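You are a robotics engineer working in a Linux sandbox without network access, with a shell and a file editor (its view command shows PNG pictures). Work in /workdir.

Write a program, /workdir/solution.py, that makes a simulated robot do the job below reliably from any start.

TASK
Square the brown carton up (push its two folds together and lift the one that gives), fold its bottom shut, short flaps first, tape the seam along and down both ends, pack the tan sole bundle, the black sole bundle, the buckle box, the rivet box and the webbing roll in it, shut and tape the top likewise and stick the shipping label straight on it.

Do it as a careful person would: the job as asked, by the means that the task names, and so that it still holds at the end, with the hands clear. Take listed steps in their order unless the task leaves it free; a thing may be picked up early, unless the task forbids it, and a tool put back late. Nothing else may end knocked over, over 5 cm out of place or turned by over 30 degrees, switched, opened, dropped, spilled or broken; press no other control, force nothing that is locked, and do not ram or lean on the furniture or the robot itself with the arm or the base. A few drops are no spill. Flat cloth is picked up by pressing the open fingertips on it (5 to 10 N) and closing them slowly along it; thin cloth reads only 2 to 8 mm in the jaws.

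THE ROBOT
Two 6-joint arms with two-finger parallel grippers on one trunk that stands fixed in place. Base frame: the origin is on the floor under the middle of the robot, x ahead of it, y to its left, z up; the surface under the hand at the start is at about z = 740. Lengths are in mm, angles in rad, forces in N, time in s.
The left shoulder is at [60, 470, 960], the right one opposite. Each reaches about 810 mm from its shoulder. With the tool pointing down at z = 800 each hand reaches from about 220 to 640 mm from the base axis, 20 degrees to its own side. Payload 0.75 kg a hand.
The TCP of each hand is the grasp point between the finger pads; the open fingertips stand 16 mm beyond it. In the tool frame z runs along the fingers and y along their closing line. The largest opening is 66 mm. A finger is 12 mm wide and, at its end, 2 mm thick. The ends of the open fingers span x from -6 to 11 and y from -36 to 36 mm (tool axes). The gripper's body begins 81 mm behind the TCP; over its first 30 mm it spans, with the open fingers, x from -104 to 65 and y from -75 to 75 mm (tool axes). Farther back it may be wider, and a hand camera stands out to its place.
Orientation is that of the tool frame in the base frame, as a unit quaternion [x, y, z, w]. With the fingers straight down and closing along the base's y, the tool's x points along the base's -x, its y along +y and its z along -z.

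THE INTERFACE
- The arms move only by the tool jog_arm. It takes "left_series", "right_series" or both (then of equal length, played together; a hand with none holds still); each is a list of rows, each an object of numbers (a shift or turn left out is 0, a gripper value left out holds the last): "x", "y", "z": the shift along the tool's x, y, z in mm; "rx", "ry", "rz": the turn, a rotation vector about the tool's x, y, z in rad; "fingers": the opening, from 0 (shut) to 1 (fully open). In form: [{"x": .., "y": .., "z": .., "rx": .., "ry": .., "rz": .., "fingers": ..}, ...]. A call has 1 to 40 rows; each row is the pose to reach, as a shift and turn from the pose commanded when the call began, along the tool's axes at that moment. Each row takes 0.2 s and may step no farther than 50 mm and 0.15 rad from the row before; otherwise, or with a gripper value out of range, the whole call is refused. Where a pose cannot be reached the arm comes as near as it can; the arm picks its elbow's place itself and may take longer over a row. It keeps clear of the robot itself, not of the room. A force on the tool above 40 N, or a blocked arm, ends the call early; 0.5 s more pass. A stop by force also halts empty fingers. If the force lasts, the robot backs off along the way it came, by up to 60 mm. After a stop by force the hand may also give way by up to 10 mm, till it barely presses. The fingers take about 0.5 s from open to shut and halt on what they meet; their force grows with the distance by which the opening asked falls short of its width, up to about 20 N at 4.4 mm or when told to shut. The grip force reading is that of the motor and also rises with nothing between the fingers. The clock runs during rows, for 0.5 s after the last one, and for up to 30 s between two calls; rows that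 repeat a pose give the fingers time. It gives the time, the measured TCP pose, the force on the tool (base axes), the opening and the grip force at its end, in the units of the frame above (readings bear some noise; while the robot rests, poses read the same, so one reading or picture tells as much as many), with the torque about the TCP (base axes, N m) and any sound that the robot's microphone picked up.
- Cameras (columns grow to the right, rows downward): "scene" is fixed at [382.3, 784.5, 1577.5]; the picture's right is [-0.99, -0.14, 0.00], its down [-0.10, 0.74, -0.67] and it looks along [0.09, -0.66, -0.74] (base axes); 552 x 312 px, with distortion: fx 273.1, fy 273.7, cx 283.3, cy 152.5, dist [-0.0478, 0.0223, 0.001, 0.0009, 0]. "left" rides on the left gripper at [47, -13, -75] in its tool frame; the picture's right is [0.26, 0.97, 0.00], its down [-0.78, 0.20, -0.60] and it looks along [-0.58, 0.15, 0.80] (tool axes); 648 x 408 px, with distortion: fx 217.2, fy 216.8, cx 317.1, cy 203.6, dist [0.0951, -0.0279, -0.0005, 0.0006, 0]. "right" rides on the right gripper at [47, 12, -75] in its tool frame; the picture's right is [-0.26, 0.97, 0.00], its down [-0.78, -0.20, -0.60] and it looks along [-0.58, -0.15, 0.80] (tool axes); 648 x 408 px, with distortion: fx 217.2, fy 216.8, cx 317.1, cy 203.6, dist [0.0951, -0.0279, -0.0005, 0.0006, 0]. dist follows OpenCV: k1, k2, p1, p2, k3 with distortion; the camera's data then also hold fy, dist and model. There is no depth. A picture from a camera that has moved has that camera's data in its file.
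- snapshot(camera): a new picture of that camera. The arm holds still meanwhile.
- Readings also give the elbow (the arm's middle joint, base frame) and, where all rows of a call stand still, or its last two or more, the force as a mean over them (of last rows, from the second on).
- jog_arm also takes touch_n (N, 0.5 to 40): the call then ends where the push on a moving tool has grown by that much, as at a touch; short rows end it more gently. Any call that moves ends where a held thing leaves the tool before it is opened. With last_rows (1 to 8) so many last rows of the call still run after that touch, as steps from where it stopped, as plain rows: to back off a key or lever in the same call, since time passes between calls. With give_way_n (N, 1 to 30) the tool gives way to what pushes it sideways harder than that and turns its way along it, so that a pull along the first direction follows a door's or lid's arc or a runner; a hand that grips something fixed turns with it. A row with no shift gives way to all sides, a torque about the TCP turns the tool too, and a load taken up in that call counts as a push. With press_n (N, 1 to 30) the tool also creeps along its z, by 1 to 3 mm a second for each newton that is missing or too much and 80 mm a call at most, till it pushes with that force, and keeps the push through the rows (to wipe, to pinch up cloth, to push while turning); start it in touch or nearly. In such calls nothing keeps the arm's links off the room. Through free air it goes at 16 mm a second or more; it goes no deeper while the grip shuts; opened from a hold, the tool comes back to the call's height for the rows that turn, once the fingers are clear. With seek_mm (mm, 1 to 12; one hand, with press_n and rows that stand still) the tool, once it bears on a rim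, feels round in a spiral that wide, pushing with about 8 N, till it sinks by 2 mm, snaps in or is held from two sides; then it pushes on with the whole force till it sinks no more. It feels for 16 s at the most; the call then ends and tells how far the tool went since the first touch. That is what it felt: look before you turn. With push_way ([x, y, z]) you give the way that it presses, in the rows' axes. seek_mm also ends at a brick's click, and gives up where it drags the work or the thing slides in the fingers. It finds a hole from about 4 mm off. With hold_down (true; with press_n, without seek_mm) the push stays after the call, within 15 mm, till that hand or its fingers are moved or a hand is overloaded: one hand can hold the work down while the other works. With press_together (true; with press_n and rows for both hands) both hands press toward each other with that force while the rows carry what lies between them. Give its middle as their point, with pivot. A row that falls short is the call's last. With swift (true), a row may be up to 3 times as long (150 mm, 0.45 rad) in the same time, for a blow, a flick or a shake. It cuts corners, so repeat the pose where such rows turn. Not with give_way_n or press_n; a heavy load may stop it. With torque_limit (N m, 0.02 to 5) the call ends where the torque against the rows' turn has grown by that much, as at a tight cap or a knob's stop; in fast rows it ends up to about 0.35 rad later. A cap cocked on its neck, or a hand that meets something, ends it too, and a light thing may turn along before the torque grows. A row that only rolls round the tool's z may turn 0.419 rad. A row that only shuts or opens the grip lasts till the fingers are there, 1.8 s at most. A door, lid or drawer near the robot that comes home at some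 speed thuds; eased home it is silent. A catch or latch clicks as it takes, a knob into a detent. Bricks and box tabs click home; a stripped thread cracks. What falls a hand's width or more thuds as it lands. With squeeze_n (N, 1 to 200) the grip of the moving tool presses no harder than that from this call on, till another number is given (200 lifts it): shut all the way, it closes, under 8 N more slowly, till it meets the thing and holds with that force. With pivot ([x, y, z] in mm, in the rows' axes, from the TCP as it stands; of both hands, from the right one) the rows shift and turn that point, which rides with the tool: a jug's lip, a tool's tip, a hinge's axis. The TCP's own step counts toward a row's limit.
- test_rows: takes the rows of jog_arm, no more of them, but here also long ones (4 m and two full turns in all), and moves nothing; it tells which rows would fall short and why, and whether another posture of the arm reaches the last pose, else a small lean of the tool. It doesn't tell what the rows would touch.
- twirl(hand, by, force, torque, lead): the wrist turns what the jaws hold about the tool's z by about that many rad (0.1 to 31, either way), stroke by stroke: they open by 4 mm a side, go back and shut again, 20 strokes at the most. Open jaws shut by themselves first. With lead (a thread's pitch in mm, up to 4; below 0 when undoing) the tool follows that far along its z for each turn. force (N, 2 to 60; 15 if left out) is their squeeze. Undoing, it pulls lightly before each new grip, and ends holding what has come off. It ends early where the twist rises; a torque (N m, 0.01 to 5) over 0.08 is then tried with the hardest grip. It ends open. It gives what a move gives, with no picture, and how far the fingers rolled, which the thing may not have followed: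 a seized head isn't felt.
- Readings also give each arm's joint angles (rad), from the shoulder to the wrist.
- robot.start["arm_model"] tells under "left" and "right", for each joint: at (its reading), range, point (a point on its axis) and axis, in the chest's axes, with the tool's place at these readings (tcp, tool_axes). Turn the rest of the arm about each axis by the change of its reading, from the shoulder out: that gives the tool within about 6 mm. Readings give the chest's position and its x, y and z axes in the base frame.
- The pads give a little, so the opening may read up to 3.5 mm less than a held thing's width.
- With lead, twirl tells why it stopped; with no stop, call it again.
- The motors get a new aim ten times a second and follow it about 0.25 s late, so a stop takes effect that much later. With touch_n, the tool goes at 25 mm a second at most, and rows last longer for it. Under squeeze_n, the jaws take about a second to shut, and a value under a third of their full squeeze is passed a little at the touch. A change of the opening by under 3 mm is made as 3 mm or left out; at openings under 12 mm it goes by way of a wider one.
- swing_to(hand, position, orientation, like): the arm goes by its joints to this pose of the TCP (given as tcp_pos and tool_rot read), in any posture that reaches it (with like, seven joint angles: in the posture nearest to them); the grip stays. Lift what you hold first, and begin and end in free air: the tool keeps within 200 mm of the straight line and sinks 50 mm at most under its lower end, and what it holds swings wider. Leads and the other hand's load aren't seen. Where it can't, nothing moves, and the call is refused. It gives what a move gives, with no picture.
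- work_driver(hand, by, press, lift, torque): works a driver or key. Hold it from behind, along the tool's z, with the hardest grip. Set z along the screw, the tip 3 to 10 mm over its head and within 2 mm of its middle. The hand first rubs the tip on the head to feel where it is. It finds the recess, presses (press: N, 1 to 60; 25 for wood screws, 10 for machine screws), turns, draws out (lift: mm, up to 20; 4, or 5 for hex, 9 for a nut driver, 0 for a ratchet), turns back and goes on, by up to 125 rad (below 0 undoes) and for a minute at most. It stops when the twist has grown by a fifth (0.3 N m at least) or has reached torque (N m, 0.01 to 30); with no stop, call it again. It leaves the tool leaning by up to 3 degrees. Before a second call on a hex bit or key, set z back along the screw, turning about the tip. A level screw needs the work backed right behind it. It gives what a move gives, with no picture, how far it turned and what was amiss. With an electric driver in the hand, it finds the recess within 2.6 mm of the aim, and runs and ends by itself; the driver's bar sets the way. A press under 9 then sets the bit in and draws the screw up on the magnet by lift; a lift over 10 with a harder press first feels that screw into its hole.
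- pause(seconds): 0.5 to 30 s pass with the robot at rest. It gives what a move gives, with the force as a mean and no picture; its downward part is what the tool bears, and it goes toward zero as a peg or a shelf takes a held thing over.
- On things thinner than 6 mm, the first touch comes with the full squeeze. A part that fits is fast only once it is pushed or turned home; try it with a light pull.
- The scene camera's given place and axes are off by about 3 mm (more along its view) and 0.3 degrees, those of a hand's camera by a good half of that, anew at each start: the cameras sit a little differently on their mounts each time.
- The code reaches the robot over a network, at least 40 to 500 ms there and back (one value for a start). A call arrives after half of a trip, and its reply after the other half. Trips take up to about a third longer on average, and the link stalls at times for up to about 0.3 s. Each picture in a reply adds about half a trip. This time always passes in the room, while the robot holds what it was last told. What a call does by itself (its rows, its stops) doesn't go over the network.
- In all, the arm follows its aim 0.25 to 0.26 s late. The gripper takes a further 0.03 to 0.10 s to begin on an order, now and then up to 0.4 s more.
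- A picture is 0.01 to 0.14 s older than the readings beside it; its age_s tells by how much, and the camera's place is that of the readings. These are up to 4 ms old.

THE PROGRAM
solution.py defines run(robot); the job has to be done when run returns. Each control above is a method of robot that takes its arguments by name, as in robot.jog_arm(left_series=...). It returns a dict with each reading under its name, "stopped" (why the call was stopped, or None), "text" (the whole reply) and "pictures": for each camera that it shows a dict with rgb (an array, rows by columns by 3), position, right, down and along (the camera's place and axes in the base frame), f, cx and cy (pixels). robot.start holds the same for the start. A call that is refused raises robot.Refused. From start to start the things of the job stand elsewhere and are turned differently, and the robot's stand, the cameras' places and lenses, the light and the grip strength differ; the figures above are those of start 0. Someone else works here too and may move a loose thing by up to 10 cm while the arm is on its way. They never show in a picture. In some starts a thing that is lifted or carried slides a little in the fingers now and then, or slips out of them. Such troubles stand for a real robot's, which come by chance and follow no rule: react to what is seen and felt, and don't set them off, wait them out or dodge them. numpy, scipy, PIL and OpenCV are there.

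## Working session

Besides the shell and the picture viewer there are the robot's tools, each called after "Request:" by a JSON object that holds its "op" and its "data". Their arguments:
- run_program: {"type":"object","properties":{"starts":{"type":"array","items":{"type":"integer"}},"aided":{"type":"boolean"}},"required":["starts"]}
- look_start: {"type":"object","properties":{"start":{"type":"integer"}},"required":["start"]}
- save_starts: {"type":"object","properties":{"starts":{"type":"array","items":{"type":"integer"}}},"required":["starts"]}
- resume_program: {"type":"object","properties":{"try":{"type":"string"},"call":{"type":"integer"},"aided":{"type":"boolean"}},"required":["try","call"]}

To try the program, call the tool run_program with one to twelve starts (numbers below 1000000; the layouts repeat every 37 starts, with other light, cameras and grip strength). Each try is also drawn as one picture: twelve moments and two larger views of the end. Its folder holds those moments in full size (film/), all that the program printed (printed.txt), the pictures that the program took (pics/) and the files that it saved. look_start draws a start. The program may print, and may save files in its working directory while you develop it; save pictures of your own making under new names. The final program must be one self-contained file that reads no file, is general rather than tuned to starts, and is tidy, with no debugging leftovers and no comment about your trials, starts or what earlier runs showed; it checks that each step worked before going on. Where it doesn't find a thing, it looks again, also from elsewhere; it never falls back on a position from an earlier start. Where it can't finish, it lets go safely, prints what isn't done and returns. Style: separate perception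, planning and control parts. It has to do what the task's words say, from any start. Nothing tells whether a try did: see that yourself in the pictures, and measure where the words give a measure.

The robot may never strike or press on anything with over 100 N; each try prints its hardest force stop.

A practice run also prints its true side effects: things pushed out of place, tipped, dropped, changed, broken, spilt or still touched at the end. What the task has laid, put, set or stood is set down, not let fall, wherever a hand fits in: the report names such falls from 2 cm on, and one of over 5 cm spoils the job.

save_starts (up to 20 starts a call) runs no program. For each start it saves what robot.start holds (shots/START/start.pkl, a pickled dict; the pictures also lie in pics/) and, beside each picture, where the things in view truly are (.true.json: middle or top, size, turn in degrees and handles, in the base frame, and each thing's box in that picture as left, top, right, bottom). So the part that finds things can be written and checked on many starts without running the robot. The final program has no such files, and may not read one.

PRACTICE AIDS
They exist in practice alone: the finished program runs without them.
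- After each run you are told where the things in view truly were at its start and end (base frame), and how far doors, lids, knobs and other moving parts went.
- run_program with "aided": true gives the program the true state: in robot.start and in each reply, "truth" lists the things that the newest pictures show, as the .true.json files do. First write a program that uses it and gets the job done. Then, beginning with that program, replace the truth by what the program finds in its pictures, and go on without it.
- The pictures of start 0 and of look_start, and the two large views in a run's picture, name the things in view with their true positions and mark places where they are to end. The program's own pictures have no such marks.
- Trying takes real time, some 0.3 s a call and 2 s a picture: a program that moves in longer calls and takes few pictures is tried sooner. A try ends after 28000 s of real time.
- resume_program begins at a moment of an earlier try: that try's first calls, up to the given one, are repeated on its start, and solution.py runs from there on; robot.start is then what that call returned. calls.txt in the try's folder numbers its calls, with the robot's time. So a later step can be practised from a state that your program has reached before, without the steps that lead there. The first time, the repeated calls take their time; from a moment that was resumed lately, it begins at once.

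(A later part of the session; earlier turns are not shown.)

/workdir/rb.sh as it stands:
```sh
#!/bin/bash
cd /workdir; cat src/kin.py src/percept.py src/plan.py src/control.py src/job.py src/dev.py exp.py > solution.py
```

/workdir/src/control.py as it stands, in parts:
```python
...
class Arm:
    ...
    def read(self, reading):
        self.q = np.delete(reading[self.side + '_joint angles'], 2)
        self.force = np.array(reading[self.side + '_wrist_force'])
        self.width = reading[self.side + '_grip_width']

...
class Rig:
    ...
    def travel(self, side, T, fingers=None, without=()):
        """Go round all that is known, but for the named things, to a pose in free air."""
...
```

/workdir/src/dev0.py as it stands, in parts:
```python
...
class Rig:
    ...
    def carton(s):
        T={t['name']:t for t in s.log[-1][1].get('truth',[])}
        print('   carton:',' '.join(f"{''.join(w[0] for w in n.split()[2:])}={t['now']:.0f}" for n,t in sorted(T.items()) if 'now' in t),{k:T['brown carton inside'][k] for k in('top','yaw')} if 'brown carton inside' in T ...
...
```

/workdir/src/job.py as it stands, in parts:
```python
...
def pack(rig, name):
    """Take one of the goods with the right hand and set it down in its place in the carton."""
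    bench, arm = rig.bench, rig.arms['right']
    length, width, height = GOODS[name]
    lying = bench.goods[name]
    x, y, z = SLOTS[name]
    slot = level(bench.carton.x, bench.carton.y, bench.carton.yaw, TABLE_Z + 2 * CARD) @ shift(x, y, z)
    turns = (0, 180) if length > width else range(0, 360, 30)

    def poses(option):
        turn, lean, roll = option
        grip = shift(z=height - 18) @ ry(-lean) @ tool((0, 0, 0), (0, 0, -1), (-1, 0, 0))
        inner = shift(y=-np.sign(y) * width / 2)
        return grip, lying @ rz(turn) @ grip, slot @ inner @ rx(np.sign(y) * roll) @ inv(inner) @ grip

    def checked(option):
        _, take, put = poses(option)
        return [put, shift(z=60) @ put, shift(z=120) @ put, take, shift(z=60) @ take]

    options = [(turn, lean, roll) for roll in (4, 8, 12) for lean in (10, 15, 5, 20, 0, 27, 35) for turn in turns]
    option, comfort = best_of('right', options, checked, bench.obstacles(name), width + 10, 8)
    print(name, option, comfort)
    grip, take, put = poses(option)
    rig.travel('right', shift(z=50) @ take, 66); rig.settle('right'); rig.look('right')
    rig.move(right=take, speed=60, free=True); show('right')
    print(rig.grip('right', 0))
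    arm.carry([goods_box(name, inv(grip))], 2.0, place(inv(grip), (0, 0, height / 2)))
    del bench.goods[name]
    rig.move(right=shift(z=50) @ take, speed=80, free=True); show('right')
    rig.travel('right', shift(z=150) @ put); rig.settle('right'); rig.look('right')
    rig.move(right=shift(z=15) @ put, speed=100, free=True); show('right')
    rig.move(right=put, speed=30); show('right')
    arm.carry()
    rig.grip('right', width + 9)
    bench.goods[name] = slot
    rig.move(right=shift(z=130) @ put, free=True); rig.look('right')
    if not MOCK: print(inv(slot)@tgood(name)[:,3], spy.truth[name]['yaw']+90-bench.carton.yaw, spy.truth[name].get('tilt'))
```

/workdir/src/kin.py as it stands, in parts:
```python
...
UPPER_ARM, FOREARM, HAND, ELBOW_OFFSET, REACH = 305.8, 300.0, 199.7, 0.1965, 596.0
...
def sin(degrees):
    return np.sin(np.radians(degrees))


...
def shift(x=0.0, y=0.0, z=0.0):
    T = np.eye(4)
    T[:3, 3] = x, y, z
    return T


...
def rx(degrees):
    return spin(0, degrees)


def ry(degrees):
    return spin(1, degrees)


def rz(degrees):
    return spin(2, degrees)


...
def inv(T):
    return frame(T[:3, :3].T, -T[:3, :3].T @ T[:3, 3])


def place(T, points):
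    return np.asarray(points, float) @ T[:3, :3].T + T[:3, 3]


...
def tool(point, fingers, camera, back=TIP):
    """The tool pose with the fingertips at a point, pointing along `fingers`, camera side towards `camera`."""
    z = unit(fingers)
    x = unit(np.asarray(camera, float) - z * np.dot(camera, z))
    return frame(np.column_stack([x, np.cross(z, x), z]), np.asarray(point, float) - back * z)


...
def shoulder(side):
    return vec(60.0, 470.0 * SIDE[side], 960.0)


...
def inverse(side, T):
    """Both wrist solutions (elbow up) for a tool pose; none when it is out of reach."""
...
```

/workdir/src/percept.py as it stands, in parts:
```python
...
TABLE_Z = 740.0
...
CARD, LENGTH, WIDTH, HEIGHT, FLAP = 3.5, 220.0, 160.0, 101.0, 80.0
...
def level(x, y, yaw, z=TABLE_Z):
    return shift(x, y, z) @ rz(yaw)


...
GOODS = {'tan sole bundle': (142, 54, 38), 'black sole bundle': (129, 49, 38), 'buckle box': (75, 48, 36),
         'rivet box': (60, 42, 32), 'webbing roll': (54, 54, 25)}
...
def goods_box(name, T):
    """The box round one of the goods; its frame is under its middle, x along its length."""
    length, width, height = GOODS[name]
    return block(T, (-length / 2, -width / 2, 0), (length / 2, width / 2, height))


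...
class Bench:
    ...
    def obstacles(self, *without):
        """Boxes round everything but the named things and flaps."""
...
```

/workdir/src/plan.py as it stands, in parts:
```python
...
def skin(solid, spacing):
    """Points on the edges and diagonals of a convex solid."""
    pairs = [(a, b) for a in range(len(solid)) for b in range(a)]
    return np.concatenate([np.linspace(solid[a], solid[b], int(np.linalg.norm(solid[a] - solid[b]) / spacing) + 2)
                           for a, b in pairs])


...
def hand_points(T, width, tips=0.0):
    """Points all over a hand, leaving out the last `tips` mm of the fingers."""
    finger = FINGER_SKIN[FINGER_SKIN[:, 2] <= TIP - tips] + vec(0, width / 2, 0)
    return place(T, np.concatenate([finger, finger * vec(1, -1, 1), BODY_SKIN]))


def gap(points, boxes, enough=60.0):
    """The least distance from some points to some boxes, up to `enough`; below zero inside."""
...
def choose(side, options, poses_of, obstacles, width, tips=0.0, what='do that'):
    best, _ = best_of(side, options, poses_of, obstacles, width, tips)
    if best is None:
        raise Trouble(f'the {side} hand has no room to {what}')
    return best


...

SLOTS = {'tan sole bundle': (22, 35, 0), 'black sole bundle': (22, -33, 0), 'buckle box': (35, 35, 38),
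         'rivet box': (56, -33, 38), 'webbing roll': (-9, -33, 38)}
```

```bash
cd /workdir; cat >> src/dev.py <<'E'
def why(side,poses,obstacles,width,tips=0):
    for k,T in enumerate(poses):
        f=inverse(side,T); st=np.linalg.norm(T[:3,3]-HAND*T[:3,2]-shoulder(side))
        boxes=obstacles[k] if isinstance(obstacles[0],list) else obstacles; P=hand_points(T,width,tips)
        gs=[gap(P,[b]) for b in boxes]; j=int(np.argmin(gs)); i=int(np.argmin([gap(p[None],[boxes[j]]) for p in P]))
        print(f'  st{st:.0f}',np.degrees(f[0]).round() if f else None,f'gap {gs[j]:.0f} box{j}',boxes[j].mean(0).round(),'hand pt',place(inv(T),P[i]).round())
E
sed -i "s/    print(name, option, comfort)/    print(name, option, comfort); why('right',checked(option or (0,15,12)),bench.obstacles(name), width + 10, 8)/" src/job.py; ./rb.sh; python3 mock.py 1 2>&1| grep -A5 "sole bundle"
```

```text
tan sole bundle (0, 15, 12) 0.44618956363568013
  st511 [ 50.  45.  76.  22.  59. -55.] gap 5 box14 [295. -57. 792.] hand pt [ 23.  57. -45.]
  st517 [ 50.  39.  74.  21.  66. -52.] gap 16 box14 [295. -57. 792.] hand pt [13. 36.  5.]
  st529 [ 50.  35.  70.  20.  74. -49.] gap 55 box21 [ 385. -160.  879.] hand pt [ 66. -35. -72.]
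  st362 [ 37.  23. 118. -18.  27.  49.] gap 11 box21 [ 385. -160.  879.] hand pt [  25.   76. -112.]
  st370 [ 37.  15. 116. -14.  37.  44.] gap 11 box21 [ 385. -160.  879.] hand pt [ 25.  76. -80.]
--
black sole bundle None 0.0
  st492 [ 52.  42.  83.   3.  37. -46.] gap -5 box8 [339. -30. 766.] hand pt [15. 38. -6.]
  st497 [ 52.  36.  81.   2.  44. -46.] gap 20 box18 [457. -40. 792.] hand pt [ 13. -34.   5.]
  st510 [ 52.  31.  77.   2.  53. -45.] gap 56 box21 [ 385. -160.  879.] hand pt [ 66.  35. -72.]
  st316 [ 24.  18. 128. -15.  20.  34.] gap 27 box3 [ 470. -325.  744.] hand pt [13. 34.  5.]
  st325 [ 24.   8. 126. -10.  32.  29.] gap 60 box0 [650.   0. 690.] hand pt [-16.  30. -72.]
```

```bash
cd /workdir
python3 - <<'E'
p=open('src/plan.py').read()
p=p[:p.index("SLOTS = {")]+'''GRIP_DEPTH = 13.0
SLOTS = {'tan sole bundle': [(38, 0, 0, -90)], 'black sole bundle': [(-31, 0, 0, -90)],
         **dict.fromkeys(('buckle box', 'rivet box', 'webbing roll'),
                         [(36, -33, 38, -90), (-29, -30, 38, -90), (-29, 34, 38, -90), (36, 40, 38, -90), (38, 0, 38, 0)])}


def packing(bench, name):
    """How to hold one of the goods (in its own frame), and the hand's poses to take it and to put it down."""
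    length, width, height = GOODS[name]
    floor = level(bench.carton.x, bench.carton.y, bench.carton.yaw, TABLE_Z + 2 * CARD)
    others = [goods_box(other, T) for other, T in bench.goods.items() if other != name]
    slots = [floor @ level(x, y, yaw, z) for x, y, z, yaw in SLOTS[name]]
    slots = [T for T in slots if len(slots) == 1 or gap(skin(goods_box(name, shift(z=12) @ T), 8), others) > 6]

    def poses(option):
        slot, turn, lean, roll = option
        grip = shift(z=height - GRIP_DEPTH) @ ry(-lean) @ tool((0, 0, 0), (0, 0, -1), (-1, 0, 0))
        return grip, bench.goods[name] @ rz(turn) @ grip, shift(z=abs(sin(roll)) * width / 2) @ slot @ rx(roll) @ grip

    def checked(option):
        _, take, put = poses(option)
        return [shift(z=15) @ put, shift(z=50) @ put, shift(z=140) @ put, take, shift(z=50) @ take]

    options = [(slot, turn, lean, roll) for roll in (0, 4, -4, 8, -8, 12, -12) for lean in (0, 7, 15, 22, 29, 36) for slot in slots
               for turn in ((0, 180) if length > width else range(0, 360, 30))]
    option = choose('right', options, checked, bench.obstacles(name), width + 8, 8, f'pack the {name}')
    print(name, (inv(floor)@option[0])[:3,3], option[1:]); why('right',checked(option),bench.obstacles(name), width + 8, 8)
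    return *poses(option), option[0]
'''
open('src/plan.py','w').write(p)
p=open('src/job.py').read()
a=p.index("    lying = bench.goods[name]"); b=p.index("    rig.travel('right', shift(z=50) @ take")
p=p[:a]+"    grip, take, put, slot = packing(bench, name)\n"+p[b:]
p=p.replace("rig.grip('right', width + 9)","rig.grip('right', width + 7)").replace("shift(z=150) @ put","shift(z=140) @ put")
open('src/job.py','w').write(p)
E
./rb.sh; time python3 mock.py 1 2>&1| grep -v "r tip\|^0.0"
```

```text
bend the flaps comfort 0.36
{'left': ('front', 0, array([-0.4,  0.2, -0.9]), array([ 0.2, -0.9, -0.4])), 'right': ('back', 0, array([ 0.7,  0. , -0.7]), array([0., 1., 0.]))}
== mark splayed at call 319
tan sole bundle [38.  0.  0.] (0, 0, 8)
  st532 [53. 46. 68.  6. 60. 46.] gap 13 box17 [367.  63. 879.] hand pt [ 25.  76. -80.]
  st536 [53. 43. 67.  6. 64. 47.] gap 18 box17 [367.  63. 879.] hand pt [ 25.  76. -80.]
  st556 [53. 38. 58.  5. 78. 48.] gap 43 box17 [367.  63. 879.] hand pt [ 2. 39. -0.]
  st410 [ 33.  28. 106.   0.  46.  30.] gap 13 box21 [ 385. -160.  879.] hand pt [  25.   76. -112.]
  st417 [ 33.  22. 104.   0.  54.  30.] gap 13 box21 [ 385. -160.  879.] hand pt [ 25.  76. -80.]
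black sole bundle [-31.   0.   0.] (0, 0, -8)
  st530 [53. 45. 69. -6. 72. 51.] gap 12 box8 [373. -11. 766.] hand pt [13. 33.  5.]
  st534 [53. 42. 67. -5. 76. 50.] gap 23 box21 [ 385. -160.  879.] hand pt [-25. -76. -80.]
  st555 [53. 38. 59. -5. 90. 49.] gap 51 box21 [ 385. -160.  879.] hand pt [  2. -37.  -0.]
  st370 [ 21.  22. 116.   0.  42.  18.] gap 35 box3 [ 470. -325.  744.] hand pt [-1. 28.  6.]
  st377 [ 21.  16. 114.   0.  50.  18.] gap 60 box0 [650.   0. 690.] hand pt [-16.  28. -72.]
buckle box [38.  0. 38.] (0, 7, 0)
  st541 [ 54.  44.  65.   5.  66. -42.] gap 21 box17 [367.  63. 879.] hand pt [-85.  15. -92.]
  st547 [ 54.  42.  62.   5.  71. -42.] gap 53 box15 [264. -60. 868.] hand pt [13. 32.  5.]
  st572 [ 54.  39.  50.   5.  86. -41.] gap 60 box0 [650.   0. 690.] hand pt [-16.  28. -72.]
  st527 [26. 47. 70. -4. 57. 32.] gap 21 box19 [488. -37. 868.] hand pt [  25.   76. -112.]
  st532 [26. 42. 68. -4. 63. 31.] gap 29 box19 [488. -37. 868.] hand pt [ 25.  76. -80.]
rivet box [-29.  34.  38.] (0, 7, -4)
  st484 [58. 33. 85. -9. 61. 57.] gap 10 box8 [373. -11. 803.] hand pt [-8. 30.  5.]
  st491 [58. 30. 83. -9. 66. 56.] gap 37 box21 [ 385. -160.  879.] hand pt [ 25. -76. -80.]
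  st518 [58. 25. 74. -8. 80. 54.] gap 60 box0 [650.   0. 690.] hand pt [-16.  25. -72.]
  st498 [18. 42. 81. -3. 51. 24.] gap 25 box5 [ 545. -403.  761.] hand pt [  2. -33.  -0.]
  st503 [18. 37. 79. -3. 57. 23.] gap 60 box0 [650.   0. 690.] hand pt [-16.  25. -72.]
TROUBLE the right hand has no room to pack the webbing roll [1469] for n in GOODS: pack(g,n); see()
real	0m7.615s
user	0m7.623s
sys	0m0.112s
```

```bash
cd /workdir && ls && wc -l src/*.py && cat b.sh rb.sh
```

```text
K.py
an1.py
an2.py
an3.py
an4.py
b.sh
cal1.py
cal2.py
colors.py
design.py
exp.py
jl.py
lay.py
lg.py
lib0.py
mock.py
mont.py
pics
plot.py
rb.sh
runs
shots
solution.py
src
start0
t1.py
t2.py
t3.py
t4.py
truthutil.py
v
vlib.py
  227 src/control.py
  131 src/dev.py
   94 src/dev0.py
  164 src/job.py
  179 src/kin.py
  486 src/percept.py
  278 src/plan.py
 1559 total
#!/bin/bash
# build dev solution: parts + dev + stdin
cd /workdir; cat > exp.py; cat src/kin.py $(ls src/percept.py src/plan.py 2>/dev/null) src/control.py $(ls src/job.py 2>/dev/null) src/dev.py exp.py > solution.py
#!/bin/bash
cd /workdir; cat src/kin.py src/percept.py src/plan.py src/control.py src/job.py src/dev.py exp.py > solution.py
```

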